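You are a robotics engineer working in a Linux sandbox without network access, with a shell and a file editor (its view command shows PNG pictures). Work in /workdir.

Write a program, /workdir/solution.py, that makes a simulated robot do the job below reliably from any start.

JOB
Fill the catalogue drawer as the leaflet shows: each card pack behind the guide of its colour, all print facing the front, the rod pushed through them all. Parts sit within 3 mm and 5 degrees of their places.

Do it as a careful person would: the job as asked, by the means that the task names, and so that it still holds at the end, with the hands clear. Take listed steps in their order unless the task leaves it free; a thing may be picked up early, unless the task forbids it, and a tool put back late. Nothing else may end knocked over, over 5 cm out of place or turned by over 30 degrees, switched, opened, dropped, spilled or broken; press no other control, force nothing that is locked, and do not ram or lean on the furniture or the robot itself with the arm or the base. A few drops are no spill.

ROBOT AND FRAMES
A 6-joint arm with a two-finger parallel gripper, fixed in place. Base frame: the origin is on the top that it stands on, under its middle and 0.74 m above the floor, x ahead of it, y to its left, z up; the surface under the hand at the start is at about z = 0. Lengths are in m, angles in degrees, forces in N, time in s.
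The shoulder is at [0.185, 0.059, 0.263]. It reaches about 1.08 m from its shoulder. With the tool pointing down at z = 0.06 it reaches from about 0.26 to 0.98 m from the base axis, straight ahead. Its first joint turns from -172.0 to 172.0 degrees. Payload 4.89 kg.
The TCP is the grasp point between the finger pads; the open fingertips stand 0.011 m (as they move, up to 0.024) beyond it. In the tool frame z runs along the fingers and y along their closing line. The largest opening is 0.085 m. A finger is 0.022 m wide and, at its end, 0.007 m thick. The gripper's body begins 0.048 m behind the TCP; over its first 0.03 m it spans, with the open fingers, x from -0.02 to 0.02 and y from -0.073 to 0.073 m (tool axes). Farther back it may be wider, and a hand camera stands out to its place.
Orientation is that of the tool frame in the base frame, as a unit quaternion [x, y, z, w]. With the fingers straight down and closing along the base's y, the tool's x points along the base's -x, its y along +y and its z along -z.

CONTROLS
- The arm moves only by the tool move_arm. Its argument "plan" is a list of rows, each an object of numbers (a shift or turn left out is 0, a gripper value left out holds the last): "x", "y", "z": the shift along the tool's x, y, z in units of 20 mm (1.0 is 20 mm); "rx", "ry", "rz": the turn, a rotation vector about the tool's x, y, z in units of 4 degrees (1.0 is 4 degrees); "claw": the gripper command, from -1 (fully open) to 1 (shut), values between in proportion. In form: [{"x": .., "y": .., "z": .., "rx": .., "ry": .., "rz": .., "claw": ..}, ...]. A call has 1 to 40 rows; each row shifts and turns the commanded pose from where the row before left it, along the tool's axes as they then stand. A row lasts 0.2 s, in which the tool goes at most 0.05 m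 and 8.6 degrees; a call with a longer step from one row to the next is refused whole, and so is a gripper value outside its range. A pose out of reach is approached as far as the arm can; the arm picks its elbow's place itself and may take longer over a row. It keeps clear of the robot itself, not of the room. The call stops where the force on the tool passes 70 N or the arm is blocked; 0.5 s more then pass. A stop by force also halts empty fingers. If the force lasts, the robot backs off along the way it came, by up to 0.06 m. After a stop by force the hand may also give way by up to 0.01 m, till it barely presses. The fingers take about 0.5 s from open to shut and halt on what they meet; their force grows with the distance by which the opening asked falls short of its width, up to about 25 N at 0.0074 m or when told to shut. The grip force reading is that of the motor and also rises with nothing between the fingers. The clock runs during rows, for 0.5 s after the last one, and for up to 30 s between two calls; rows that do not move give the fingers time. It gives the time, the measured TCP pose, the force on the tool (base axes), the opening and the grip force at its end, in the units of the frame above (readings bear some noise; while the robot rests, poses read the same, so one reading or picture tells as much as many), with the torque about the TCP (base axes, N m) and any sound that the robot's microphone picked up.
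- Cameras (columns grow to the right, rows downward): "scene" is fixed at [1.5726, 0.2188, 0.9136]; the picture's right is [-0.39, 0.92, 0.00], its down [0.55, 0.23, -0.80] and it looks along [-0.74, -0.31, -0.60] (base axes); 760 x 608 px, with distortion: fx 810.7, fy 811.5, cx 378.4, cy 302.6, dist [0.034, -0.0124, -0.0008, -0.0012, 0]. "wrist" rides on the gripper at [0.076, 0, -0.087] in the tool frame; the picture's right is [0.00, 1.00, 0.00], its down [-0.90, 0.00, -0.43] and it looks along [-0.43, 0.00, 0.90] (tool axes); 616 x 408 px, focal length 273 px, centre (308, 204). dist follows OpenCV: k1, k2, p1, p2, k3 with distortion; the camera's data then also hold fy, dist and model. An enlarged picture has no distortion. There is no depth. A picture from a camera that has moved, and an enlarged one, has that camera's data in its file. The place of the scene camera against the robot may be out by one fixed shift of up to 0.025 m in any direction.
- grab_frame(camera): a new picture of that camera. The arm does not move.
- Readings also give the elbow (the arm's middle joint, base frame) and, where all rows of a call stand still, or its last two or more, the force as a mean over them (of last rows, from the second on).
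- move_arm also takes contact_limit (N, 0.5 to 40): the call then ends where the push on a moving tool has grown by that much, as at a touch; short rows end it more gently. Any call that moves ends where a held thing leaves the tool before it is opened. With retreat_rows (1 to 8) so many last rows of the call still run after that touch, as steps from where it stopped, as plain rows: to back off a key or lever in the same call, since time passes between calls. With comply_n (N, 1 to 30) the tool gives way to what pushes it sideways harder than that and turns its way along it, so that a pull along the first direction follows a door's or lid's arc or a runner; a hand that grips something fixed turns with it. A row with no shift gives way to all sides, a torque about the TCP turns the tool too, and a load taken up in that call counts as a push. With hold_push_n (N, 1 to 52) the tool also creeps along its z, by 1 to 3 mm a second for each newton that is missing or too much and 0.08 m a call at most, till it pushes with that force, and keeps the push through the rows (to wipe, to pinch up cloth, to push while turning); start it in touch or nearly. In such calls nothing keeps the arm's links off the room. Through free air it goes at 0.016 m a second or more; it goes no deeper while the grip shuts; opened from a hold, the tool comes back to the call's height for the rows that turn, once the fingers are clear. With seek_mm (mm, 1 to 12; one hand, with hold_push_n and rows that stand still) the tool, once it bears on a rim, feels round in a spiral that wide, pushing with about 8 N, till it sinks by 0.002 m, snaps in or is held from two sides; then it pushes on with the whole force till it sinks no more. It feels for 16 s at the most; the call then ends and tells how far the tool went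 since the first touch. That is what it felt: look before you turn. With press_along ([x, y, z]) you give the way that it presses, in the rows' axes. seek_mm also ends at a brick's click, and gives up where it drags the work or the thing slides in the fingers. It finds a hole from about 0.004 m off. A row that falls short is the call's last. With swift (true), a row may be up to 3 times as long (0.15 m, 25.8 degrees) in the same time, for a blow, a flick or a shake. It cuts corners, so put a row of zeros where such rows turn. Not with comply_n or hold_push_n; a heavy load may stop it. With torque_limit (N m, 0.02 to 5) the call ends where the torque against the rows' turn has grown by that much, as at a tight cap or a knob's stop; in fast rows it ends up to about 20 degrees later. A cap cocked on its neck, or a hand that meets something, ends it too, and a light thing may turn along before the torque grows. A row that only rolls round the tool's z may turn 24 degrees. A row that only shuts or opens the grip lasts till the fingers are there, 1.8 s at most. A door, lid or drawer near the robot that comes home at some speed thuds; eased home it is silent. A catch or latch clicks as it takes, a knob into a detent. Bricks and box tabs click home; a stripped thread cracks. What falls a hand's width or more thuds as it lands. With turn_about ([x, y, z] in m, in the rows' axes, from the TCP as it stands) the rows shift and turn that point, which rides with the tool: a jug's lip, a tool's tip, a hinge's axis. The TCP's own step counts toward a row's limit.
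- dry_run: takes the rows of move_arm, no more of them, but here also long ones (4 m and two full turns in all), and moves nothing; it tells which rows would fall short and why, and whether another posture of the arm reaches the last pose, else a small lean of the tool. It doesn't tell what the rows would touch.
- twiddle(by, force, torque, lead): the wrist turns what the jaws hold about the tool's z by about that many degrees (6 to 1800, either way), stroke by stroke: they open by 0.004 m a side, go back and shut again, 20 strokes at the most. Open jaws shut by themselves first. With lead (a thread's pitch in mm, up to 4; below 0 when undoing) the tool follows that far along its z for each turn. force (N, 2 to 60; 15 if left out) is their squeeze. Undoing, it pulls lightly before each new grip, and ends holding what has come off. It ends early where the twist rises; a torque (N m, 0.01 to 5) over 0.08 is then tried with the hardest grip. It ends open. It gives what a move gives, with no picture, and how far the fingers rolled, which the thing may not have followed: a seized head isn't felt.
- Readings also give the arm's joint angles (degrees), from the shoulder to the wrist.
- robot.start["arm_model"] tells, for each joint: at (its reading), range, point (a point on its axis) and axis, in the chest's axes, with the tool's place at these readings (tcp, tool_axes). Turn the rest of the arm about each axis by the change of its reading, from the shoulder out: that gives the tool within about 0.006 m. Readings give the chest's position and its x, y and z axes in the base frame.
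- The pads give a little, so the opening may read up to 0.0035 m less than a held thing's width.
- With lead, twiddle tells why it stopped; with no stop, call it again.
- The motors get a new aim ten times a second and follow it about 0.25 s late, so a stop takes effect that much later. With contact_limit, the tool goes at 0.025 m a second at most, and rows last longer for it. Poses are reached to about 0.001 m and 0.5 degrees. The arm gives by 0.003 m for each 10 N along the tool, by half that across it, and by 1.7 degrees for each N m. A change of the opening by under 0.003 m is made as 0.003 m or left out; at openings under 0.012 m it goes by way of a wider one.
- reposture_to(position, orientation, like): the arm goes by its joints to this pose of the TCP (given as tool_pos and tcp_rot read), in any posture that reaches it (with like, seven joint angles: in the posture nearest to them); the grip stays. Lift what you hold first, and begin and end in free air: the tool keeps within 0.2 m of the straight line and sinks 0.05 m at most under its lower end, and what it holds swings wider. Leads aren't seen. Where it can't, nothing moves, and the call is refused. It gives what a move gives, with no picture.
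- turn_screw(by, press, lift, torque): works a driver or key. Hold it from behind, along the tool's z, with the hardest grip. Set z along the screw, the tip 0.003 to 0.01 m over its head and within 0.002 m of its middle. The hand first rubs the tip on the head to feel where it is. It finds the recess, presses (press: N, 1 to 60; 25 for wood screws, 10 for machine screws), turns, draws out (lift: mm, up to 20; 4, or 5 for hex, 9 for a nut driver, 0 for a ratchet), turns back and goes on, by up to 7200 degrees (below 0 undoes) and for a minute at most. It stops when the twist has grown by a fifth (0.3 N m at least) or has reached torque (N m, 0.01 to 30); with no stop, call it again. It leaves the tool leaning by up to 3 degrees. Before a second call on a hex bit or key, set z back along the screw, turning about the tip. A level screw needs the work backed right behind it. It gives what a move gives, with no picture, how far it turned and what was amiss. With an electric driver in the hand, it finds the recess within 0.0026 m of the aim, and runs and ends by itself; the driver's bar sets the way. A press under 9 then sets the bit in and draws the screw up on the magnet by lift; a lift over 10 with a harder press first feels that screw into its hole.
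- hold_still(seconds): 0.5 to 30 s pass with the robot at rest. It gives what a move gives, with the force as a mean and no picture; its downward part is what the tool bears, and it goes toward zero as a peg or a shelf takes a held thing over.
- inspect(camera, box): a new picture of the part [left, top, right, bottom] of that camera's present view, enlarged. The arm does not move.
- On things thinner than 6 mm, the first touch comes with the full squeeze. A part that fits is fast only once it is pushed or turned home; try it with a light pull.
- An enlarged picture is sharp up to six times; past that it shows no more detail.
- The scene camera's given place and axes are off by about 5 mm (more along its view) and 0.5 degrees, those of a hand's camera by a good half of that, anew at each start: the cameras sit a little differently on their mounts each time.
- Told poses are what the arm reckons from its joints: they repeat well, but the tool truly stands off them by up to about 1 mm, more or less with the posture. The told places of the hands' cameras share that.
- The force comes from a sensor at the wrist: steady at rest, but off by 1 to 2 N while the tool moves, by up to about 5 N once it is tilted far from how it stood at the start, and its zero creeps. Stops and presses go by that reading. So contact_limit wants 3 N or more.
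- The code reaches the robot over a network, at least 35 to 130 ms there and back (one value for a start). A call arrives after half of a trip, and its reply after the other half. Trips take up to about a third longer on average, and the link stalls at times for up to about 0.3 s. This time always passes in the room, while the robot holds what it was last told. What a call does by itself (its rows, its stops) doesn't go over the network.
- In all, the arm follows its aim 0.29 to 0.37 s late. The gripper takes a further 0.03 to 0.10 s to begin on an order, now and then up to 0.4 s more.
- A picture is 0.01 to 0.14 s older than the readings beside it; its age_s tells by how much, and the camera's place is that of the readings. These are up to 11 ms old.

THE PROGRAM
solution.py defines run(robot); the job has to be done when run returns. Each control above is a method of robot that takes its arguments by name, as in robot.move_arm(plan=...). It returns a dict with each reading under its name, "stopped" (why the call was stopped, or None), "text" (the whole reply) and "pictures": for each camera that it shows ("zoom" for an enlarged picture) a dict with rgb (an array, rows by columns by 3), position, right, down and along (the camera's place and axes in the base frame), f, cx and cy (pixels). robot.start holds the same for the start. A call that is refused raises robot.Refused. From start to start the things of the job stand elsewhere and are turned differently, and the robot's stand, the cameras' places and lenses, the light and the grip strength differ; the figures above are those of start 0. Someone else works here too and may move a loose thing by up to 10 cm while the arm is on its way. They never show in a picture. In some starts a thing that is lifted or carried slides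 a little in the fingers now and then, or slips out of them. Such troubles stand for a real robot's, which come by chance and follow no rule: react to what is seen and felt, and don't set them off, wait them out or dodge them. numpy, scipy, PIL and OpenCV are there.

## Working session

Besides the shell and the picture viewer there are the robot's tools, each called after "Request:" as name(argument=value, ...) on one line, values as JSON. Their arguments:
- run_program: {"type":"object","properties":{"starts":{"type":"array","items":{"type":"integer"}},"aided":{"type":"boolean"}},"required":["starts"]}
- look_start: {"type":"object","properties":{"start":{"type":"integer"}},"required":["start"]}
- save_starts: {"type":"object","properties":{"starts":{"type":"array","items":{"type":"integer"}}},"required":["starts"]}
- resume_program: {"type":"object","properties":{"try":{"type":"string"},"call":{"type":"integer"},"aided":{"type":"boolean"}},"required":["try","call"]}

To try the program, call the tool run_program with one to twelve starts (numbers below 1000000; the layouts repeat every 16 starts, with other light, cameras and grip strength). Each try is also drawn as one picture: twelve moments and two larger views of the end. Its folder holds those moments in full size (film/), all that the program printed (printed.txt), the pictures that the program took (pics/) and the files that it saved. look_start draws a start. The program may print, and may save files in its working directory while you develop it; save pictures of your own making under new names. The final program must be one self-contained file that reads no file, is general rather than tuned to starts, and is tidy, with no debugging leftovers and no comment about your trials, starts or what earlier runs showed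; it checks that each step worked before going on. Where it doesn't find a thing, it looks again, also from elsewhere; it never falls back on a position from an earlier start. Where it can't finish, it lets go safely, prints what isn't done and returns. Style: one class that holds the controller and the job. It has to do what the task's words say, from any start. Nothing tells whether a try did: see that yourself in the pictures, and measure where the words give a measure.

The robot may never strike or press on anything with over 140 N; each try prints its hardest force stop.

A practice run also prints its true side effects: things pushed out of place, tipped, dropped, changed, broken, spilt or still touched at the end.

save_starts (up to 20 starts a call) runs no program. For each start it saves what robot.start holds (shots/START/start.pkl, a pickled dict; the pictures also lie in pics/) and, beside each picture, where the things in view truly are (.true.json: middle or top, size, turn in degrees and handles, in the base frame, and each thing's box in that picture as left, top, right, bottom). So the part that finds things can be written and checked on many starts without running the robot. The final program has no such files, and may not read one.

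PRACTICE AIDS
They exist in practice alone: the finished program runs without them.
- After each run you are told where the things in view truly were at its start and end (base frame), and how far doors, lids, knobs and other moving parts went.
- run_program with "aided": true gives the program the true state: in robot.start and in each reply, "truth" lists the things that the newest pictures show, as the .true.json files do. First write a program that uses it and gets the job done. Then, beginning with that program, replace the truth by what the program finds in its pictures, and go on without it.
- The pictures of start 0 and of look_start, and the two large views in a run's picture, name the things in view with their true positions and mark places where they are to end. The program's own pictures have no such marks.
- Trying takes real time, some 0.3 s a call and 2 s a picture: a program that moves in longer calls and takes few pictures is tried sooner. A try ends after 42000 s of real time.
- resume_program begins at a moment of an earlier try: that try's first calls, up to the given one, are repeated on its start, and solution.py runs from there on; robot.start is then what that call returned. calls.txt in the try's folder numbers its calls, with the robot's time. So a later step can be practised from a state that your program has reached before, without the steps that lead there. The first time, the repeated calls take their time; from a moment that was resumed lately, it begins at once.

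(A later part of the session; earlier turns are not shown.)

Request:
run_program(starts=[213,214,215,216,217,218,219,220,221,222,223,224], aided=true)

```text
start 213: the program ran to its end; ended at 680 s after 370 calls; force stops 0; side effects: none; picture: runs/073_start213/film.png
truly, at the start (base frame, m): catalogue drawer middle [0.486, -0.33, 0.044], turned 175.0 degrees; green card pack middle [0.752, -0.359, 0.038], turned -179.0 degrees; green guide board middle [0.102, -0.348, 0.053], turned 178.0 degrees; pink card pack middle [0.828, -0.147, 0.038], turned -17.0 degrees; pink guide board middle [0.263, -0.324, 0.053], turned 178.0 degrees; yellow card pack middle [0.736, -0.412, 0.038], turned 174.0 degrees; yellow guide board middle [0.261, -0.384, 0.053], turned 178.0 degrees; blue card pack middle [0.888, -0.5, 0.038], turned -178.0 degrees; blue guide board middle [0.103, -0.318, 0.053], turned 178.0 degrees; white card pack middle [0.717, -0.241, 0.038], turned 36.0 degrees; white guide board middle [0.101, -0.378, 0.053], turned 178.0 degrees; orange card pack middle [0.897, -0.324, 0.038], turned 13.0 degrees; orange guide board middle [0.262, -0.354, 0.053], turned 178.0 degrees; brass drawer rod middle [0.369, -0.134, 0.022], turned 158.0 degrees; rod cradle middle [0.35, -0.126, 0.013], turned 158.0 degrees
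truly, at the end (base frame, m): catalogue drawer middle [0.483, -0.31, 0.044], turned 167.0 degrees; green card pack middle [0.745, -0.359, 0.038], turned -179.0 degrees; green guide board middle [0.102, -0.348, 0.053], turned 178.0 degrees; pink card pack middle [0.444, -0.301, 0.044], turned -103.0 degrees; pink guide board middle [0.429, -0.298, 0.054], turned -103.0 degrees; yellow card pack middle [0.476, -0.309, 0.044], turned -102.0 degrees; yellow guide board middle [0.461, -0.305, 0.054], turned -103.0 degrees; blue card pack middle [0.508, -0.316, 0.044], turned -103.0 degrees; blue guide board middle [0.494, -0.312, 0.054], turned -103.0 degrees; white card pack middle [0.541, -0.324, 0.044], turned -103.0 degrees; white guide board middle [0.526, -0.32, 0.054], turned -103.0 degrees; orange card pack middle [0.573, -0.331, 0.044], turned -103.0 degrees; orange guide board middle [0.557, -0.328, 0.054], turned -103.0 degrees; brass drawer rod middle [0.369, -0.134, 0.022], turned 158.0 degrees; leaflet middle [0.483, -0.601, 0.133], turned -179.0 degrees
Trying again: the pink guide slipped out of the fingers.
Trying again: the green pack met something on its way down.
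Trying again: the green pack met something on its way down.
Trying again: the green pack met something on its way down.
Trying again: the green pack met something on its way down.
Stopping: the green pack met something on its way down.
Not in place: green pack, green guide, rod.

start 214: the program ran to its end; ended at 790 s after 451 calls; force stops 0; side effects: none; picture: runs/073_start214/film.png
truly, at the start (base frame, m): catalogue drawer middle [0.462, -0.324, 0.044], turned 153.0 degrees; green card pack middle [0.733, -0.283, 0.038], turned -178.0 degrees; green guide board middle [0.057, -0.279, 0.053], turned 165.0 degrees; pink card pack middle [0.9, -0.142, 0.038], turned -146.0 degrees; pink guide board middle [0.219, -0.292, 0.053], turned 165.0 degrees; yellow card pack middle [0.724, -0.38, 0.038], turned 17.0 degrees; yellow guide board middle [0.203, -0.35, 0.053], turned 165.0 degrees; blue card pack middle [0.92, -0.353, 0.038], turned 173.0 degrees; blue guide board middle [0.065, -0.25, 0.053], turned 165.0 degrees; white card pack middle [0.642, -0.118, 0.038], turned -178.0 degrees; white guide board middle [0.049, -0.308, 0.053], turned 165.0 degrees; orange card pack middle [0.87, -0.235, 0.038], turned -175.0 degrees; orange guide board middle [0.211, -0.321, 0.053], turned 165.0 degrees; brass drawer rod middle [0.298, -0.065, 0.022], turned 162.0 degrees; rod cradle middle [0.279, -0.058, 0.013], turned 162.0 degrees
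truly, at the end (base frame, m): catalogue drawer middle [0.462, -0.324, 0.044], turned 153.0 degrees; green card pack middle [0.398, -0.291, 0.044], turned -117.0 degrees; green guide board middle [0.382, -0.285, 0.054], turned -117.0 degrees; pink card pack middle [0.425, -0.307, 0.044], turned -117.0 degrees; pink guide board middle [0.412, -0.299, 0.054], turned -117.0 degrees; yellow card pack middle [0.456, -0.322, 0.044], turned -116.0 degrees; yellow guide board middle [0.441, -0.314, 0.054], turned -117.0 degrees; blue card pack middle [0.486, -0.337, 0.044], turned -117.0 degrees; blue guide board middle [0.471, -0.329, 0.054], turned -117.0 degrees; white card pack middle [0.515, -0.351, 0.044], turned -116.0 degrees; white guide board middle [0.501, -0.343, 0.054], turned -116.0 degrees; orange card pack middle [0.545, -0.365, 0.044], turned -116.0 degrees; orange guide board middle [0.531, -0.357, 0.054], turned -116.0 degrees; leaflet middle [0.54, -0.569, 0.133], turned 180.0 degrees; rod cradle middle [0.279, -0.059, 0.013], turned 162.0 degrees; slotted stand middle [0.134, -0.3, 0.011], turned 165.0 degrees
Trying again: the wrist camera doesn't show the drawer clearly.
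Trying again: the wrist camera doesn't show the drawer clearly.
The drawer is filled.

start 215: the program ran to its end; ended at 881 s after 470 calls; force stops 0; side effects: none; picture: runs/073_start215/film.png
truly, at the start (base frame, m): catalogue drawer middle [0.461, -0.358, 0.044], turned 179.0 degrees; green card pack middle [0.704, -0.363, 0.038], turned -164.0 degrees; green guide board middle [0.075, -0.402, 0.053], turned 164.0 degrees; pink card pack middle [0.823, -0.171, 0.038], turned -177.0 degrees; pink guide board middle [0.237, -0.416, 0.053], turned 164.0 degrees; yellow card pack middle [0.676, -0.459, 0.038], turned -172.0 degrees; yellow guide board middle [0.221, -0.474, 0.053], turned 164.0 degrees; blue card pack middle [0.855, -0.474, 0.038], turned 159.0 degrees; blue guide board middle [0.083, -0.373, 0.053], turned 164.0 degrees; white card pack middle [0.631, -0.18, 0.038], turned -156.0 degrees; white guide board middle [0.067, -0.431, 0.053], turned 164.0 degrees; orange card pack middle [0.851, -0.256, 0.038], turned -158.0 degrees; orange guide board middle [0.229, -0.445, 0.053], turned 164.0 degrees; brass drawer rod middle [0.288, -0.117, 0.022], turned -172.0 degrees; rod cradle middle [0.268, -0.119, 0.013], turned -172.0 degrees
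truly, at the end (base frame, m): catalogue drawer middle [0.459, -0.352, 0.044], turned 176.0 degrees; green card pack middle [0.387, -0.347, 0.044], turned -94.0 degrees; green guide board middle [0.371, -0.346, 0.054], turned -94.0 degrees; pink card pack middle [0.42, -0.349, 0.044], turned -94.0 degrees; pink guide board middle [0.405, -0.347, 0.054], turned -94.0 degrees; yellow card pack middle [0.453, -0.351, 0.044], turned -94.0 degrees; yellow guide board middle [0.437, -0.351, 0.054], turned -94.0 degrees; blue card pack middle [0.487, -0.354, 0.044], turned -93.0 degrees; blue guide board middle [0.47, -0.352, 0.054], turned -94.0 degrees; white card pack middle [0.519, -0.356, 0.044], turned -94.0 degrees; white guide board middle [0.503, -0.356, 0.054], turned -94.0 degrees; orange card pack middle [0.552, -0.358, 0.044], turned -94.0 degrees; orange guide board middle [0.536, -0.358, 0.054], turned -94.0 degrees; rod cradle middle [0.268, -0.12, 0.013], turned -172.0 degrees; leaflet middle [0.555, -0.606, 0.133], turned -178.0 degrees; slotted stand middle [0.152, -0.423, 0.011], turned 164.0 degrees
Trying again: the orange pack slipped out of the fingers.
Trying again: the pink guide slipped out of the fingers.
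Trying again: the pink guide met something on its way down.
Trying again: the green pack slipped out of the fingers.
The drawer is filled.

start 216: the program ran to its end; ended at 703 s after 406 calls; force stops 0; side effects: none; picture: runs/073_start216/film.png
truly, at the start (base frame, m): catalogue drawer middle [0.434, -0.346, 0.044], turned -168.0 degrees; green card pack middle [0.65, -0.328, 0.038], turned -177.0 degrees; green guide board middle [0.002, -0.33, 0.053], turned -177.0 degrees; pink card pack middle [0.776, -0.162, 0.038], turned -168.0 degrees; pink guide board middle [0.16, -0.291, 0.053], turned -177.0 degrees; yellow card pack middle [0.712, -0.427, 0.038], turned -81.0 degrees; yellow guide board middle [0.163, -0.351, 0.053], turned -177.0 degrees; blue card pack middle [0.835, -0.456, 0.038], turned 167.0 degrees; blue guide board middle [0.0, -0.3, 0.053], turned -177.0 degrees; white card pack middle [0.574, -0.146, 0.038], turned 146.0 degrees; white guide board middle [0.003, -0.36, 0.053], turned -177.0 degrees; orange card pack middle [0.856, -0.263, 0.038], turned -161.0 degrees; orange guide board middle [0.161, -0.321, 0.053], turned -177.0 degrees; brass drawer rod middle [0.332, -0.07, 0.022], turned 168.0 degrees
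truly, at the end (base frame, m): catalogue drawer middle [0.434, -0.35, 0.044], turned -167.0 degrees; green card pack middle [0.364, -0.365, 0.044], turned -77.0 degrees; green guide board middle [0.348, -0.369, 0.054], turned -76.0 degrees; pink card pack middle [0.397, -0.359, 0.044], turned -77.0 degrees; pink guide board middle [0.38, -0.362, 0.054], turned -77.0 degrees; yellow card pack middle [0.428, -0.351, 0.044], turned -77.0 degrees; yellow guide board middle [0.412, -0.355, 0.054], turned -77.0 degrees; blue card pack middle [0.461, -0.344, 0.044], turned -76.0 degrees; blue guide board middle [0.445, -0.347, 0.054], turned -77.0 degrees; white card pack middle [0.492, -0.336, 0.044], turned -77.0 degrees; white guide board middle [0.476, -0.339, 0.054], turned -77.0 degrees; orange card pack middle [0.525, -0.328, 0.044], turned -76.0 degrees; orange guide board middle [0.508, -0.331, 0.054], turned -76.0 degrees; brass drawer rod middle [0.424, -0.352, 0.017], turned -166.0 degrees; rod cradle middle [0.313, -0.065, 0.013], turned 168.0 degrees; leaflet middle [0.489, -0.61, 0.133], turned 178.0 degrees
The drawer is filled.

start 217: the program ran to its end; ended at 757 s after 402 calls; force stops 0; side effects: none; picture: runs/073_start217/film.png
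truly, at the start (base frame, m): catalogue drawer middle [0.504, -0.377, 0.044], turned -171.0 degrees; green card pack middle [0.721, -0.361, 0.038], turned 172.0 degrees; green guide board middle [0.071, -0.43, 0.053], turned -179.0 degrees; pink card pack middle [0.795, -0.24, 0.038], turned 80.0 degrees; pink guide board middle [0.23, -0.397, 0.053], turned -179.0 degrees; yellow card pack middle [0.736, -0.444, 0.038], turned -176.0 degrees; yellow guide board middle [0.232, -0.457, 0.053], turned -179.0 degrees; blue card pack middle [0.886, -0.491, 0.038], turned -145.0 degrees; blue guide board middle [0.071, -0.4, 0.053], turned -179.0 degrees; white card pack middle [0.656, -0.156, 0.038], turned 66.0 degrees; white guide board middle [0.072, -0.46, 0.053], turned -179.0 degrees; orange card pack middle [0.902, -0.301, 0.038], turned -175.0 degrees; orange guide board middle [0.231, -0.427, 0.053], turned -179.0 degrees; brass drawer rod middle [0.318, -0.146, 0.022], turned -168.0 degrees
truly, at the end (base frame, m): catalogue drawer middle [0.497, -0.351, 0.044], turned 178.0 degrees; green card pack middle [0.425, -0.349, 0.044], turned -91.0 degrees; green guide board middle [0.409, -0.349, 0.054], turned -92.0 degrees; pink card pack middle [0.458, -0.35, 0.044], turned -92.0 degrees; pink guide board middle [0.442, -0.351, 0.054], turned -92.0 degrees; yellow card pack middle [0.49, -0.351, 0.044], turned -92.0 degrees; yellow guide board middle [0.475, -0.351, 0.054], turned -92.0 degrees; blue card pack middle [0.523, -0.353, 0.044], turned -92.0 degrees; blue guide board middle [0.508, -0.352, 0.054], turned -92.0 degrees; white card pack middle [0.556, -0.354, 0.044], turned -92.0 degrees; white guide board middle [0.54, -0.353, 0.054], turned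 -92.0 degrees; orange card pack middle [0.588, -0.354, 0.044], turned -92.0 degrees; orange guide board middle [0.573, -0.354, 0.054], turned -92.0 degrees; brass drawer rod middle [0.487, -0.351, 0.017], turned 178.0 degrees; rod cradle middle [0.299, -0.15, 0.013], turned -168.0 degrees; leaflet middle [0.55, -0.618, 0.133], turned 179.0 degrees
The drawer is filled.

start 218: the program ran to its end; ended at 726 s after 412 calls; force stops 0; side effects: none; picture: runs/073_start218/film.png
truly, at the start (base frame, m): catalogue drawer middle [0.447, -0.366, 0.044], turned 159.0 degrees; green card pack middle [0.674, -0.348, 0.038], turned 177.0 degrees; green guide board middle [0.024, -0.471, 0.053], turned -156.0 degrees; pink card pack middle [0.834, -0.147, 0.038], turned -178.0 degrees; pink guide board middle [0.158, -0.378, 0.053], turned -156.0 degrees; yellow card pack middle [0.681, -0.433, 0.038], turned -40.0 degrees; yellow guide board middle [0.182, -0.433, 0.053], turned -156.0 degrees; blue card pack middle [0.82, -0.531, 0.038], turned -164.0 degrees; blue guide board middle [0.012, -0.443, 0.053], turned -156.0 degrees; white card pack middle [0.649, -0.185, 0.038], turned 159.0 degrees; white guide board middle [0.036, -0.498, 0.053], turned -156.0 degrees; orange card pack middle [0.819, -0.442, 0.038], turned -156.0 degrees; orange guide board middle [0.17, -0.405, 0.053], turned -156.0 degrees; brass drawer rod middle [0.3, -0.128, 0.022], turned 162.0 degrees; rod cradle middle [0.281, -0.121, 0.013], turned 162.0 degrees; leaflet middle [0.525, -0.597, 0.133], turned 180.0 degrees
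truly, at the end (base frame, m): catalogue drawer middle [0.447, -0.366, 0.044], turned 159.0 degrees; green card pack middle [0.379, -0.341, 0.044], turned -111.0 degrees; green guide board middle [0.364, -0.335, 0.054], turned -111.0 degrees; pink card pack middle [0.411, -0.352, 0.044], turned -111.0 degrees; pink guide board middle [0.395, -0.346, 0.054], turned -111.0 degrees; yellow card pack middle [0.442, -0.364, 0.044], turned -111.0 degrees; yellow guide board middle [0.426, -0.359, 0.054], turned -111.0 degrees; blue card pack middle [0.474, -0.376, 0.044], turned -111.0 degrees; blue guide board middle [0.457, -0.37, 0.054], turned -111.0 degrees; white card pack middle [0.504, -0.388, 0.044], turned -111.0 degrees; white guide board middle [0.488, -0.382, 0.054], turned -111.0 degrees; orange card pack middle [0.535, -0.398, 0.044], turned -111.0 degrees; orange guide board middle [0.518, -0.393, 0.054], turned -111.0 degrees; leaflet middle [0.525, -0.597, 0.133], turned 180.0 degrees; rod cradle middle [0.28, -0.121, 0.013], turned 162.0 degrees
The drawer is filled.

start 219: the program ran to its end; ended at 160 s after 100 calls; force stops 0; side effects: none; picture: runs/073_start219/film.png
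truly, at the start (base frame, m): catalogue drawer middle [0.436, -0.365, 0.044], turned -179.0 degrees; green card pack middle [0.661, -0.366, 0.038], turned 175.0 degrees; green guide board middle [0.031, -0.438, 0.053], turned -177.0 degrees; pink card pack middle [0.811, -0.204, 0.038], turned -154.0 degrees; pink guide board middle [0.189, -0.399, 0.053], turned -177.0 degrees; yellow card pack middle [0.641, -0.413, 0.038], turned -180.0 degrees; yellow guide board middle [0.193, -0.459, 0.053], turned -177.0 degrees; blue card pack middle [0.831, -0.478, 0.038], turned 165.0 degrees; blue guide board middle [0.03, -0.408, 0.053], turned -177.0 degrees; white card pack middle [0.553, -0.175, 0.038], turned 82.0 degrees; white guide board middle [0.033, -0.468, 0.053], turned -177.0 degrees; orange card pack middle [0.849, -0.335, 0.038], turned 32.0 degrees; orange guide board middle [0.191, -0.429, 0.053], turned -177.0 degrees; brass drawer rod middle [0.269, -0.227, 0.022], turned 173.0 degrees; slotted stand middle [0.111, -0.433, 0.011], turned -177.0 degrees; rod cradle middle [0.249, -0.224, 0.013], turned 173.0 degrees
truly, at the end (base frame, m): catalogue drawer middle [0.436, -0.365, 0.044], turned -179.0 degrees; green card pack middle [0.661, -0.366, 0.038], turned 175.0 degrees; green guide board middle [0.031, -0.438, 0.053], turned -177.0 degrees; pink card pack middle [0.811, -0.204, 0.038], turned -154.0 degrees; pink guide board middle [0.189, -0.399, 0.053], turned -177.0 degrees; yellow card pack middle [0.641, -0.413, 0.038], turned -180.0 degrees; yellow guide board middle [0.193, -0.459, 0.053], turned -177.0 degrees; blue card pack middle [0.831, -0.478, 0.038], turned 165.0 degrees; blue guide board middle [0.03, -0.408, 0.053], turned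 -177.0 degrees; white card pack middle [0.553, -0.175, 0.038], turned 82.0 degrees; white guide board middle [0.033, -0.468, 0.053], turned -177.0 degrees; orange card pack middle [0.849, -0.335, 0.038], turned 32.0 degrees; orange guide board middle [0.191, -0.429, 0.053], turned -177.0 degrees; brass drawer rod middle [0.269, -0.227, 0.022], turned 173.0 degrees; leaflet middle [0.535, -0.58, 0.133], turned -178.0 degrees; rod cradle middle [0.249, -0.224, 0.013], turned 173.0 degrees
Trying again: the wrist camera doesn't show the drawer clearly.
Trying again: the wrist camera doesn't show the drawer clearly.
Trying again: the wrist camera doesn't show the drawer clearly.
Trying again: the wrist camera doesn't show the drawer clearly.
Stopping: the wrist camera doesn't show the drawer clearly.
Not in place: orange pack, orange guide, white pack, white guide, blue pack, blue guide, yellow pack, yellow guide, pink pack, pink guide, green pack, green guide, rod.

start 220: the program ran to its end; ended at 794 s after 415 calls; force stops 0; side effects: none; picture: runs/073_start220/film.png
truly, at the start (base frame, m): catalogue drawer middle [0.464, -0.369, 0.044], turned -178.0 degrees; green card pack middle [0.669, -0.331, 0.038], turned 179.0 degrees; green guide board middle [0.054, -0.414, 0.053], turned -168.0 degrees; pink card pack middle [0.873, -0.219, 0.038], turned -163.0 degrees; pink guide board middle [0.204, -0.352, 0.053], turned -168.0 degrees; yellow card pack middle [0.715, -0.415, 0.038], turned 137.0 degrees; yellow guide board middle [0.217, -0.411, 0.053], turned -168.0 degrees; blue card pack middle [0.886, -0.443, 0.038], turned -154.0 degrees; blue guide board middle [0.048, -0.385, 0.053], turned -168.0 degrees; white card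 pack middle [0.617, -0.167, 0.038], turned 16.0 degrees; white guide board middle [0.06, -0.443, 0.053], turned -168.0 degrees; orange card pack middle [0.819, -0.299, 0.038], turned -16.0 degrees; orange guide board middle [0.21, -0.382, 0.053], turned -168.0 degrees; brass drawer rod middle [0.272, -0.094, 0.022], turned 147.0 degrees
truly, at the end (base frame, m): catalogue drawer middle [0.462, -0.403, 0.044], turned -166.0 degrees; green card pack middle [0.392, -0.42, 0.044], turned -76.0 degrees; green guide board middle [0.376, -0.426, 0.054], turned -75.0 degrees; pink card pack middle [0.425, -0.413, 0.044], turned -75.0 degrees; pink guide board middle [0.408, -0.418, 0.054], turned -76.0 degrees; yellow card pack middle [0.455, -0.405, 0.044], turned -75.0 degrees; yellow guide board middle [0.44, -0.409, 0.054], turned -76.0 degrees; blue card pack middle [0.488, -0.398, 0.044], turned -75.0 degrees; blue guide board middle [0.472, -0.401, 0.054], turned -76.0 degrees; white card pack middle [0.519, -0.388, 0.044], turned -75.0 degrees; white guide board middle [0.504, -0.393, 0.054], turned -76.0 degrees; orange card pack middle [0.552, -0.379, 0.044], turned -75.0 degrees; orange guide board middle [0.536, -0.384, 0.054], turned -75.0 degrees; leaflet middle [0.523, -0.603, 0.133], turned -180.0 degrees; slotted stand middle [0.132, -0.398, 0.011], turned -168.0 degrees; rod cradle middle [0.255, -0.082, 0.013], turned 147.0 degrees
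Trying again: the orange guide slipped out of the fingers.
Trying again: the blue pack met something on its way down.
The drawer is filled.

start 221: the program ran to its end; ended at 695 s after 387 calls; force stops 0; side effects: none; picture: runs/073_start221/film.png
truly, at the start (base frame, m): catalogue drawer middle [0.517, -0.359, 0.044], turned 175.0 degrees; green card pack middle [0.721, -0.367, 0.038], turned -172.0 degrees; green guide board middle [0.104, -0.393, 0.053], turned -175.0 degrees; pink card pack middle [0.834, -0.161, 0.038], turned -43.0 degrees; pink guide board middle [0.261, -0.349, 0.053], turned -175.0 degrees; yellow card pack middle [0.731, -0.42, 0.038], turned -177.0 degrees; yellow guide board middle [0.266, -0.409, 0.053], turned -175.0 degrees; blue card pack middle [0.884, -0.448, 0.038], turned 173.0 degrees; blue guide board middle [0.101, -0.363, 0.053], turned -175.0 degrees; white card pack middle [0.661, -0.153, 0.038], turned -173.0 degrees; white guide board middle [0.106, -0.423, 0.053], turned -175.0 degrees; orange card pack middle [0.915, -0.304, 0.038], turned -162.0 degrees; orange guide board middle [0.263, -0.379, 0.053], turned -175.0 degrees; brass drawer rod middle [0.317, -0.155, 0.022], turned -147.0 degrees; rod cradle middle [0.3, -0.166, 0.013], turned -147.0 degrees
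truly, at the end (base frame, m): catalogue drawer middle [0.514, -0.336, 0.044], turned 166.0 degrees; green card pack middle [0.444, -0.319, 0.044], turned -104.0 degrees; green guide board middle [0.428, -0.315, 0.054], turned -104.0 degrees; pink card pack middle [0.476, -0.326, 0.044], turned -104.0 degrees; pink guide board middle [0.46, -0.322, 0.054], turned -104.0 degrees; yellow card pack middle [0.508, -0.335, 0.044], turned -104.0 degrees; yellow guide board middle [0.492, -0.331, 0.054], turned -104.0 degrees; blue card pack middle [0.54, -0.343, 0.044], turned -104.0 degrees; blue guide board middle [0.524, -0.339, 0.054], turned -104.0 degrees; white card pack middle [0.572, -0.35, 0.044], turned -104.0 degrees; white guide board middle [0.556, -0.347, 0.054], turned -104.0 degrees; orange card pack middle [0.604, -0.358, 0.044], turned -104.0 degrees; orange guide board middle [0.588, -0.355, 0.054], turned -104.0 degrees; leaflet middle [0.49, -0.58, 0.133], turned 178.0 degrees; rod cradle middle [0.3, -0.166, 0.013], turned -147.0 degrees; slotted stand middle [0.184, -0.386, 0.011], turned -175.0 degrees
Trying again: the blue pack met something on its way down.
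The drawer is filled.

start 222: the program ran to its end; ended at 754 s after 425 calls; force stops 0; side effects: none; picture: runs/073_start222/film.png
truly, at the start (base frame, m): catalogue drawer middle [0.426, -0.344, 0.044], turned 172.0 degrees; green card pack middle [0.676, -0.341, 0.038], turned 175.0 degrees; green guide board middle [0.032, -0.348, 0.053], turned 171.0 degrees; pink card pack middle [0.849, -0.2, 0.038], turned 146.0 degrees; pink guide board middle [0.194, -0.343, 0.053], turned 171.0 degrees; yellow card pack middle [0.691, -0.44, 0.038], turned -176.0 degrees; yellow guide board middle [0.185, -0.403, 0.053], turned 171.0 degrees; blue card pack middle [0.877, -0.459, 0.038], turned -150.0 degrees; blue guide board middle [0.036, -0.318, 0.053], turned 171.0 degrees; white card pack middle [0.693, -0.22, 0.038], turned -173.0 degrees; white guide board middle [0.027, -0.377, 0.053], turned 171.0 degrees; orange card pack middle [0.822, -0.357, 0.038], turned -163.0 degrees; orange guide board middle [0.19, -0.373, 0.053], turned 171.0 degrees; brass drawer rod middle [0.325, -0.155, 0.022], turned -163.0 degrees; slotted stand middle [0.111, -0.36, 0.011], turned 171.0 degrees; rod cradle middle [0.305, -0.161, 0.013], turned -163.0 degrees
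truly, at the end (base frame, m): catalogue drawer middle [0.425, -0.336, 0.044], turned 168.0 degrees; green card pack middle [0.355, -0.32, 0.044], turned -102.0 degrees; green guide board middle [0.339, -0.319, 0.054], turned -102.0 degrees; pink card pack middle [0.386, -0.329, 0.044], turned -102.0 degrees; pink guide board middle [0.37, -0.325, 0.054], turned -102.0 degrees; yellow card pack middle [0.419, -0.335, 0.044], turned -102.0 degrees; yellow guide board middle [0.404, -0.331, 0.054], turned -101.0 degrees; blue card pack middle [0.451, -0.342, 0.044], turned -102.0 degrees; blue guide board middle [0.435, -0.338, 0.054], turned -102.0 degrees; white card pack middle [0.484, -0.348, 0.044], turned -102.0 degrees; white guide board middle [0.468, -0.344, 0.054], turned -102.0 degrees; orange card pack middle [0.516, -0.355, 0.044], turned -102.0 degrees; orange guide board middle [0.5, -0.352, 0.054], turned -102.0 degrees; rod cradle middle [0.305, -0.161, 0.013], turned -163.0 degrees; leaflet middle [0.58, -0.62, 0.133], turned -179.0 degrees; slotted stand middle [0.111, -0.36, 0.011], turned 171.0 degrees
Trying again: the pink guide slipped out of the fingers.
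The drawer is filled.

start 223: the program ran to its end; ended at 716 s after 409 calls; force stops 0; side effects: none; picture: runs/073_start223/film.png
truly, at the start (base frame, m): catalogue drawer middle [0.511, -0.285, 0.044], turned -180.0 degrees; green card pack middle [0.72, -0.295, 0.038], turned -178.0 degrees; green guide board middle [0.121, -0.311, 0.053], turned -175.0 degrees; pink card pack middle [0.898, -0.218, 0.038], turned 170.0 degrees; pink guide board middle [0.278, -0.269, 0.053], turned -175.0 degrees; yellow card pack middle [0.797, -0.376, 0.038], turned -33.0 degrees; yellow guide board middle [0.283, -0.328, 0.053], turned -175.0 degrees; blue card pack middle [0.842, -0.508, 0.038], turned -50.0 degrees; blue guide board middle [0.119, -0.281, 0.053], turned -175.0 degrees; white card pack middle [0.742, -0.113, 0.038], turned 142.0 degrees; white guide board middle [0.124, -0.341, 0.053], turned -175.0 degrees; orange card pack middle [0.882, -0.293, 0.038], turned 174.0 degrees; orange guide board middle [0.281, -0.298, 0.053], turned -175.0 degrees; brass drawer rod middle [0.314, -0.083, 0.022], turned -176.0 degrees; rod cradle middle [0.294, -0.084, 0.013], turned -176.0 degrees; slotted stand middle [0.201, -0.305, 0.011], turned -175.0 degrees
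truly, at the end (base frame, m): catalogue drawer middle [0.504, -0.251, 0.044], turned 166.0 degrees; green card pack middle [0.435, -0.233, 0.044], turned -104.0 degrees; green guide board middle [0.419, -0.23, 0.054], turned -103.0 degrees; pink card pack middle [0.466, -0.242, 0.044], turned -104.0 degrees; pink guide board middle [0.45, -0.239, 0.054], turned -104.0 degrees; yellow card pack middle [0.498, -0.249, 0.044], turned -104.0 degrees; yellow guide board middle [0.482, -0.247, 0.054], turned -104.0 degrees; blue card pack middle [0.531, -0.257, 0.044], turned -104.0 degrees; blue guide board middle [0.514, -0.255, 0.054], turned -104.0 degrees; white card pack middle [0.563, -0.266, 0.044], turned -104.0 degrees; white guide board middle [0.546, -0.263, 0.054], turned -104.0 degrees; orange card pack middle [0.595, -0.274, 0.044], turned -104.0 degrees; orange guide board middle [0.578, -0.27, 0.054], turned -104.0 degrees; rod cradle middle [0.294, -0.086, 0.013], turned -176.0 degrees; leaflet middle [0.422, -0.568, 0.133], turned 180.0 degrees; slotted stand middle [0.201, -0.305, 0.011], turned -175.0 degrees
The drawer is filled.

start 224: the program ran to its end; ended at 726 s after 407 calls; force stops 0; side effects: none; picture: runs/073_start224/film.png
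truly, at the start (base frame, m): catalogue drawer middle [0.495, -0.215, 0.044], turned 180.0 degrees; green card pack middle [0.719, -0.214, 0.038], turned -180.0 degrees; green guide board middle [0.118, -0.299, 0.053], turned -178.0 degrees; pink card pack middle [0.86, -0.043, 0.038], turned 143.0 degrees; pink guide board middle [0.277, -0.263, 0.053], turned -178.0 degrees; yellow card pack middle [0.746, -0.355, 0.038], turned 166.0 degrees; yellow guide board middle [0.279, -0.323, 0.053], turned -178.0 degrees; blue card pack middle [0.921, -0.413, 0.038], turned 158.0 degrees; blue guide board middle [0.117, -0.269, 0.053], turned -178.0 degrees; white card pack middle [0.573, -0.096, 0.038], turned -11.0 degrees; white guide board middle [0.119, -0.329, 0.053], turned -178.0 degrees; orange card pack middle [0.922, -0.194, 0.038], turned 146.0 degrees; orange guide board middle [0.278, -0.293, 0.053], turned -178.0 degrees; brass drawer rod middle [0.352, -0.052, 0.022], turned 167.0 degrees; rod cradle middle [0.332, -0.047, 0.013], turned 167.0 degrees
truly, at the end (base frame, m): catalogue drawer middle [0.495, -0.215, 0.044], turned -180.0 degrees; green card pack middle [0.423, -0.215, 0.044], turned -90.0 degrees; green guide board middle [0.407, -0.215, 0.054], turned -90.0 degrees; pink card pack middle [0.456, -0.215, 0.044], turned -90.0 degrees; pink guide board middle [0.44, -0.216, 0.054], turned -90.0 degrees; yellow card pack middle [0.489, -0.215, 0.044], turned -90.0 degrees; yellow guide board middle [0.473, -0.216, 0.054], turned -90.0 degrees; blue card pack middle [0.522, -0.215, 0.044], turned -90.0 degrees; blue guide board middle [0.505, -0.215, 0.054], turned -90.0 degrees; white card pack middle [0.556, -0.215, 0.044], turned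 -90.0 degrees; white guide board middle [0.54, -0.216, 0.054], turned -90.0 degrees; orange card pack middle [0.589, -0.215, 0.044], turned -90.0 degrees; orange guide board middle [0.572, -0.216, 0.054], turned -90.0 degrees; brass drawer rod middle [0.485, -0.216, 0.017], turned 180.0 degrees; rod cradle middle [0.332, -0.047, 0.013], turned 167.0 degrees; leaflet middle [0.546, -0.515, 0.133], turned -178.0 degrees
The drawer is filled.
```

```bash
cd /workdir && cp dev/solution_v70.py solution.py; for s in 219 214; do echo == $s; grep -E "^search drawer|^measure drawer" runs/073_start$s/log.txt | head -15 | cut -c1-160 | sed 's/  */ /g'; done
```

```text
== 219
search drawer score 0.97 at [ 408.28 -366.81 0. ] ERR [-27.7 -1.8 0. ] yaw -4.0 tilt 0 cpu 0.3
measure drawer pics [13, 15, 17, 19] match 0.43 moved [ 4.93 -0.45 -0.01 0.03 -0.02 4.56] ERR [-32.6 -1.1 -0. ] yaw 0.6 tilt 0 cpu 1.1
measure drawer pics [13, 15, 17, 19] match 0.50 moved [ 7.99 2.11 -0.01 -0.03 0.04 4.57] ERR [-11.6 -0.5 -0. ] yaw -179.4 tilt 0 cpu 1.0
measure drawer pics [13, 15, 17, 19] match 0.43 moved [ 4.95 -0.44 -0.01 0.03 -0.02 4.57] ERR [-32.6 -1.1 -0. ] yaw 0.6 tilt 0 cpu 1.0
measure drawer pics [13, 15, 17, 19] match 0.49 moved [ 7.84 2.05 -0.01 -0.02 0.04 4.61] ERR [-11.8 -0.6 -0. ] yaw -179.4 tilt 0 cpu 1.0
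search drawer score 0.96 at [ 418.81 -368.56 0. ] ERR [-17.2 -3.6 -0. ] yaw 175.5 tilt 0 cpu 0.3
measure drawer pics [33, 35, 37, 39] match 0.51 moved [ 5.41 3.47 -0.01 -0.03 0.02 5.06] ERR [-11.6 -0.4 -0. ] yaw -179.4 tilt 0 cpu 1.0
measure drawer pics [33, 35, 37, 39] match 0.43 moved [ 7.65 -1.58 -0.01 0.03 -0.01 5.08] ERR [-32.7 -1. -0. ] yaw 0.6 tilt 0 cpu 1.1
measure drawer pics [33, 35, 37, 39] match 0.51 moved [ 5.38 3.46 -0.01 -0.03 0.02 5.07] ERR [-11.6 -0.4 -0. ] yaw -179.4 tilt 0 cpu 0.9
measure drawer pics [33, 35, 37, 39] match 0.44 moved [ 7.64 -1.57 -0.01 0.03 -0.02 5.09] ERR [-32.7 -1. -0. ] yaw 0.6 tilt 0 cpu 0.8
search drawer score 0.93 at [ 406.68 -373.11 0. ] ERR [-29.3 -8.1 -0. ] yaw -3.7 tilt 0 cpu 0.3
measure drawer pics [53, 55, 57, 59] match 0.45 moved [ 3.6 -6.84 -0.01 0. -0.01 4.38] ERR [-32.6 -1.1 -0. ] yaw 0.7 tilt 0 cpu 1.0
measure drawer pics [53, 55, 57, 59] match 0.50 moved [ 9.37 8.48 -0.01 0.02 0.03 4.38] ERR [-11.5 -0.5 -0. ] yaw -179.3 tilt 0 cpu 1.0
measure drawer pics [53, 55, 57, 59] match 0.45 moved [ 3.6 -6.83 -0.01 0.01 -0.01 4.38] ERR [-32.6 -1.1 -0. ] yaw 0.7 tilt 0 cpu 1.0
measure drawer pics [53, 55, 57, 59] match 0.50 moved [ 9.37 8.48 -0.01 0.02 0.03 4.38] ERR [-11.5 -0.5 -0. ] yaw -179.3 tilt 0 cpu 1.0
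== 214
search drawer score 0.96 at [ 450.12 -306.64 0. ] ERR [-11.9 17.4 0. ] yaw -175.9 tilt 0 cpu 0.3
measure drawer pics [13, 15, 17, 19] match 0.51 moved [ 4.99 -9.92 -0.03 0.01 0.03 -3.67] ERR [-11.1 6.3 -0. ] yaw -179.5 tilt 0 cpu 1.1
measure drawer pics [13, 15, 17, 19] match 0.44 moved [ 7.93 8.63 -0.03 0. -0.02 -3.64] ERR [-29.9 15.6 -0. ] yaw 0.5 tilt 0 cpu 1.1
measure drawer pics [13, 15, 17, 19] match 0.51 moved [ 4.9 -10.01 -0.03 -0.03 0.05 -3.72] ERR [-11.2 6.2 -0. ] yaw -179.6 tilt 0 cpu 1.1
measure drawer pics [13, 15, 17, 19] match 0.45 moved [ 8.02 8.69 -0.03 0.04 -0.03 -3.69] ERR [-30. 15.6 -0. ] yaw 0.4 tilt 0 cpu 1.1
search drawer score 0.93 at [ 430.41 -311.95 0. ] ERR [-31.6 12.1 0. ] yaw 4.5 tilt 0 cpu 0.3
measure drawer pics [33, 35, 37, 39] match 0.46 moved [-0.2 -3.88 -0.03 -0.01 -0.01 -4. ] ERR [-29.9 15.5 -0. ] yaw 0.5 tilt 0 cpu 0.9
measure drawer pics [33, 35, 37, 39] match 0.54 moved [13.1 2.34 -0.04 -0.03 0.02 -4.02] ERR [-11.2 6.2 -0. ] yaw -179.5 tilt 0 cpu 1.0
measure drawer pics [33, 35, 37, 39] match 0.46 moved [-0.15 -3.82 -0.04 0.02 -0.01 -4.03] ERR [-30. 15.5 -0. ] yaw 0.5 tilt 0 cpu 1.0
measure drawer pics [33, 35, 37, 39] match 0.54 moved [13.13 2.36 -0.03 -0.01 0. -4.01] ERR [-11.2 6.2 -0. ] yaw -179.5 tilt 0 cpu 1.1
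search drawer score 0.99 at [ 451.47 -314.04 0. ] ERR [-10.5 10. 0. ] yaw -0.4 tilt 0 cpu 0.3
measure drawer pics [53, 55, 57, 59] match 0.87 moved [-13.18 3.46 -0.03 0.03 -0.03 0.88] ERR [-0.4 0.8 -0. ] yaw 0.5 tilt 0 cpu 1.0
measure drawer pics [53, 55, 57, 59] match 0.51 moved [-6.78 -3.56 -0.03 0.01 0.02 0.88] ERR [-11.1 6.2 -0. ] yaw -179.5 tilt 0 cpu 1.1
measure drawer pics [53, 55, 57, 59] match 0.87 moved [-13.16 3.44 -0.03 0.04 -0.02 0.88] ERR [-0.4 0.9 -0. ] yaw 0.5 tilt 0 cpu 1.0
measure drawer pics [53, 55, 57, 59] match 0.52 moved [-6.77 -3.53 -0.03 0.02 0.02 0.88] ERR [-11.1 6.2 -0. ] yaw -179.5 tilt 0 cpu 1.1
```

```bash
cd /workdir && awk "/file_part \['green pack'\]/{f=1} f" runs/073_start213/log.txt | grep -E "^HOLD|feel|stopped|^measure drawer|^measure0 green" | head -12 | cut -c1-175 | sed 's/  */ /g'; grep -E "^calibrate" runs/073_start213/log.txt; for s in 220 221; do grep -B3 -m1 "! lower_pack" runs/073_start$s/log.txt | cut -c1-150 | sed 's/  */ /g'; done
```

```text
measure0 green pack pics [326, 328] match 0.67 moved [ 0.98 -1.03 0.36 0.02 0.08 -0.71] ERR [-0.3 -0.4 -0.1] yaw 0.9 tilt 0 cpu 0.0
measure0 green pack pics [331] match 0.92 moved [ 0.55 -0.02 0.07 0. -0. -0. ] ERR [-0.7 0. 0.3] yaw 0.3 tilt 0 cpu 0.0
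measure drawer pics [337, 339] match 0.87 moved [-0.06 -0.19 -0.03 -0. -0.03 0.06] ERR [-0.3 -0. -0. ] yaw -0.2 tilt 0 cpu 0.2
measure0 green pack pics [337, 338] match 0.64 moved [-0.37 -0.76 -0.24 -0.79 -0.23 0.01] ERR [-1.9 -6.8 0.4] yaw 0.6 tilt 1 cpu 0.0
HOLD green pack tool in part [-29.94 0.48 -86.83 0.59 -0.04 -0.21] vs seat [ -7.83 -1.09 119.66 -0.83 0.17 -0.43]
 #340 t=621 move 27 {'contact_limit': 4} p=[ 419.6 -264.7 125.1] w=24.0 F=[-0.7, 0.4, -0.5] M=[-0.02, -0.13, 0.03] stopped in row 24: the force on the tool changed by as muc
 feel False vs seat [ 0.69 0.34 31.92 -0.2 -0.33 0.05]
measure drawer pics [343, 345] match 0.87 moved [ 0.02 0.13 -0.09 -0. -0.03 -0.02] ERR [-0.3 -0.2 -0.1] yaw -0.2 tilt 0 cpu 0.3
measure0 green pack pics [343, 344] match 0.83 moved [-2.07 0.08 -1.81 0.19 2. 0.07] ERR [ 0.2 -0.1 0.1] yaw -0.1 tilt 2 cpu 0.0
HOLD green pack tool in part [-30.95 0.22 -87.61 0.39 1.96 -0.15] vs seat [ -1.88 0.38 118.16 -0.01 1.67 0.13]
 #346 t=631 move 26 {'contact_limit': 4} p=[ 420.7 -264.5 125.2] w=24.0 F=[-0.9, 0.8, -0.8] M=[0.0, -0.19, 0.04] stopped in row 23: the force on the tool changed by as much 
 feel False vs seat [ 0.24 1.32 30.98 -0.09 0.28 0.12]
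calibrate wrist pics [13, 15, 17, 19] mount [ 3.5   0.36  6.46 -0.17  0.44  0.22] ERR [-0.3  0.2  0.1] yaw 0.2 tilt 0 cpu 4.2
calibrate scene pics [20] mount [ 8.71 -7.13 27.45 -0.25  0.13 -0.14] ERR [-0.3  0.2  0.1] yaw 0.2 tilt 0 cpu 0.8
> lower_pack [] (after call 182)
 #183 t=367 move 27 {'contact_limit': 4} p=[ 499.7 -443.1 139.2] w=24.1 F=[-0.1, 0.3, 0.2] M=[-0.12, 0.0, 0.05] stopped in row 20: the force on the 
 feel False vs seat [ 2.08 -0.13 45.89 0.02 -0.36 0.07]
! lower_pack: RuntimeError('the blue pack met something on its way down')
> lower_pack [] (after call 156)
 #157 t=287 move 27 {'contact_limit': 4} p=[ 530.6 -381.5 137.1] w=23.9 F=[0.3, -0.2, 0.4] M=[0.01, 0.09, 0.01] stopped in row 20: the force on the 
 feel False vs seat [ 1.89 -0.12 45.88 -0.09 -0.28 -0.03]
! lower_pack: RuntimeError('the blue pack met something on its way down')
```

```bash
cd /workdir && grep -E "^SITS pink guide|^GRASP green pack" runs/073_start213/log.txt;  grep -B3 -E "^SITS pink guide" runs/073_start213/log.txt | cut -c1-160 | sed 's/  */ /g'; for c in white blue yellow pink green; do echo $c $(cat runs/0{55,64,73}*/log.txt | grep "^GRASP $c pack" | sed 's/[][]/ /g' | awk '{print $4"/"$8}' | sort | uniq -c | tr -s ' \n' ' '); done; cat runs/0{55,64,73}*/log.txt | grep -E "^SITS .* guide" | sed 's/[][]/ /g' | python3 -c "
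import sys,numpy as np
A=np.array([l.split()[4:10] for l in sys.stdin if len(l.split())>=10],float); print(len(A),A.mean(0).round(2),A.std(0).round(2),abs(A).max(0))"
```

```text
SITS pink guide True [ 0.26  0.21  0.86 -0.19 -0.07  0.11]
GRASP green pack [-37.5   0.   63. ] tilt 0.0 dir 1.0
 #322 t=592 move 5 p=[ 428.5 -298.1 200.2] w=6.1 F=[-0.7, 0.1, 1.0] M=[0.0, -0.11, 0.01] 
measure0 pink guide pics [323, 324] match 0.88 moved [ 0.31 0.05 0.86 -0.19 -0.07 0.11] ERR [-0.2 0.2 1.3] yaw -0.1 tilt 0 cpu 0.0
measure pink guide pics [323, 324] match 0.88 moved [ 0.33 0.05 0.86 -0.19 -0.07 0.11] ERR [-0.2 0.2 1.3] yaw -0.1 tilt 0 cpu 0.1
SITS pink guide True [ 0.26 0.21 0.86 -0.19 -0.07 0.11]
white 26 0./0.0 1 0./5.0
blue 3 -35./0.0 2 -37.5/0.0 5 35./0.0 7 37.5/0.0 1 40./-20.0 1 42.5/-20.0 3 42.5/-5.0 1 42.5/0.0 3 45./0.0 1 47.5/0.0 1 50./0.0
yellow 26 0./0.0 1 0./5.0
pink 32 0./0.0
green 12 -35./0.0 9 -37.5/0.0 7 35./0.0
310 [ 0.2  -0.12  0.17 -0.02 -0.01  0.05] [0.55 0.43 0.69 0.4  0.17 0.16] [1.99 1.41 4.58 1.44 0.93 0.7 ]
```

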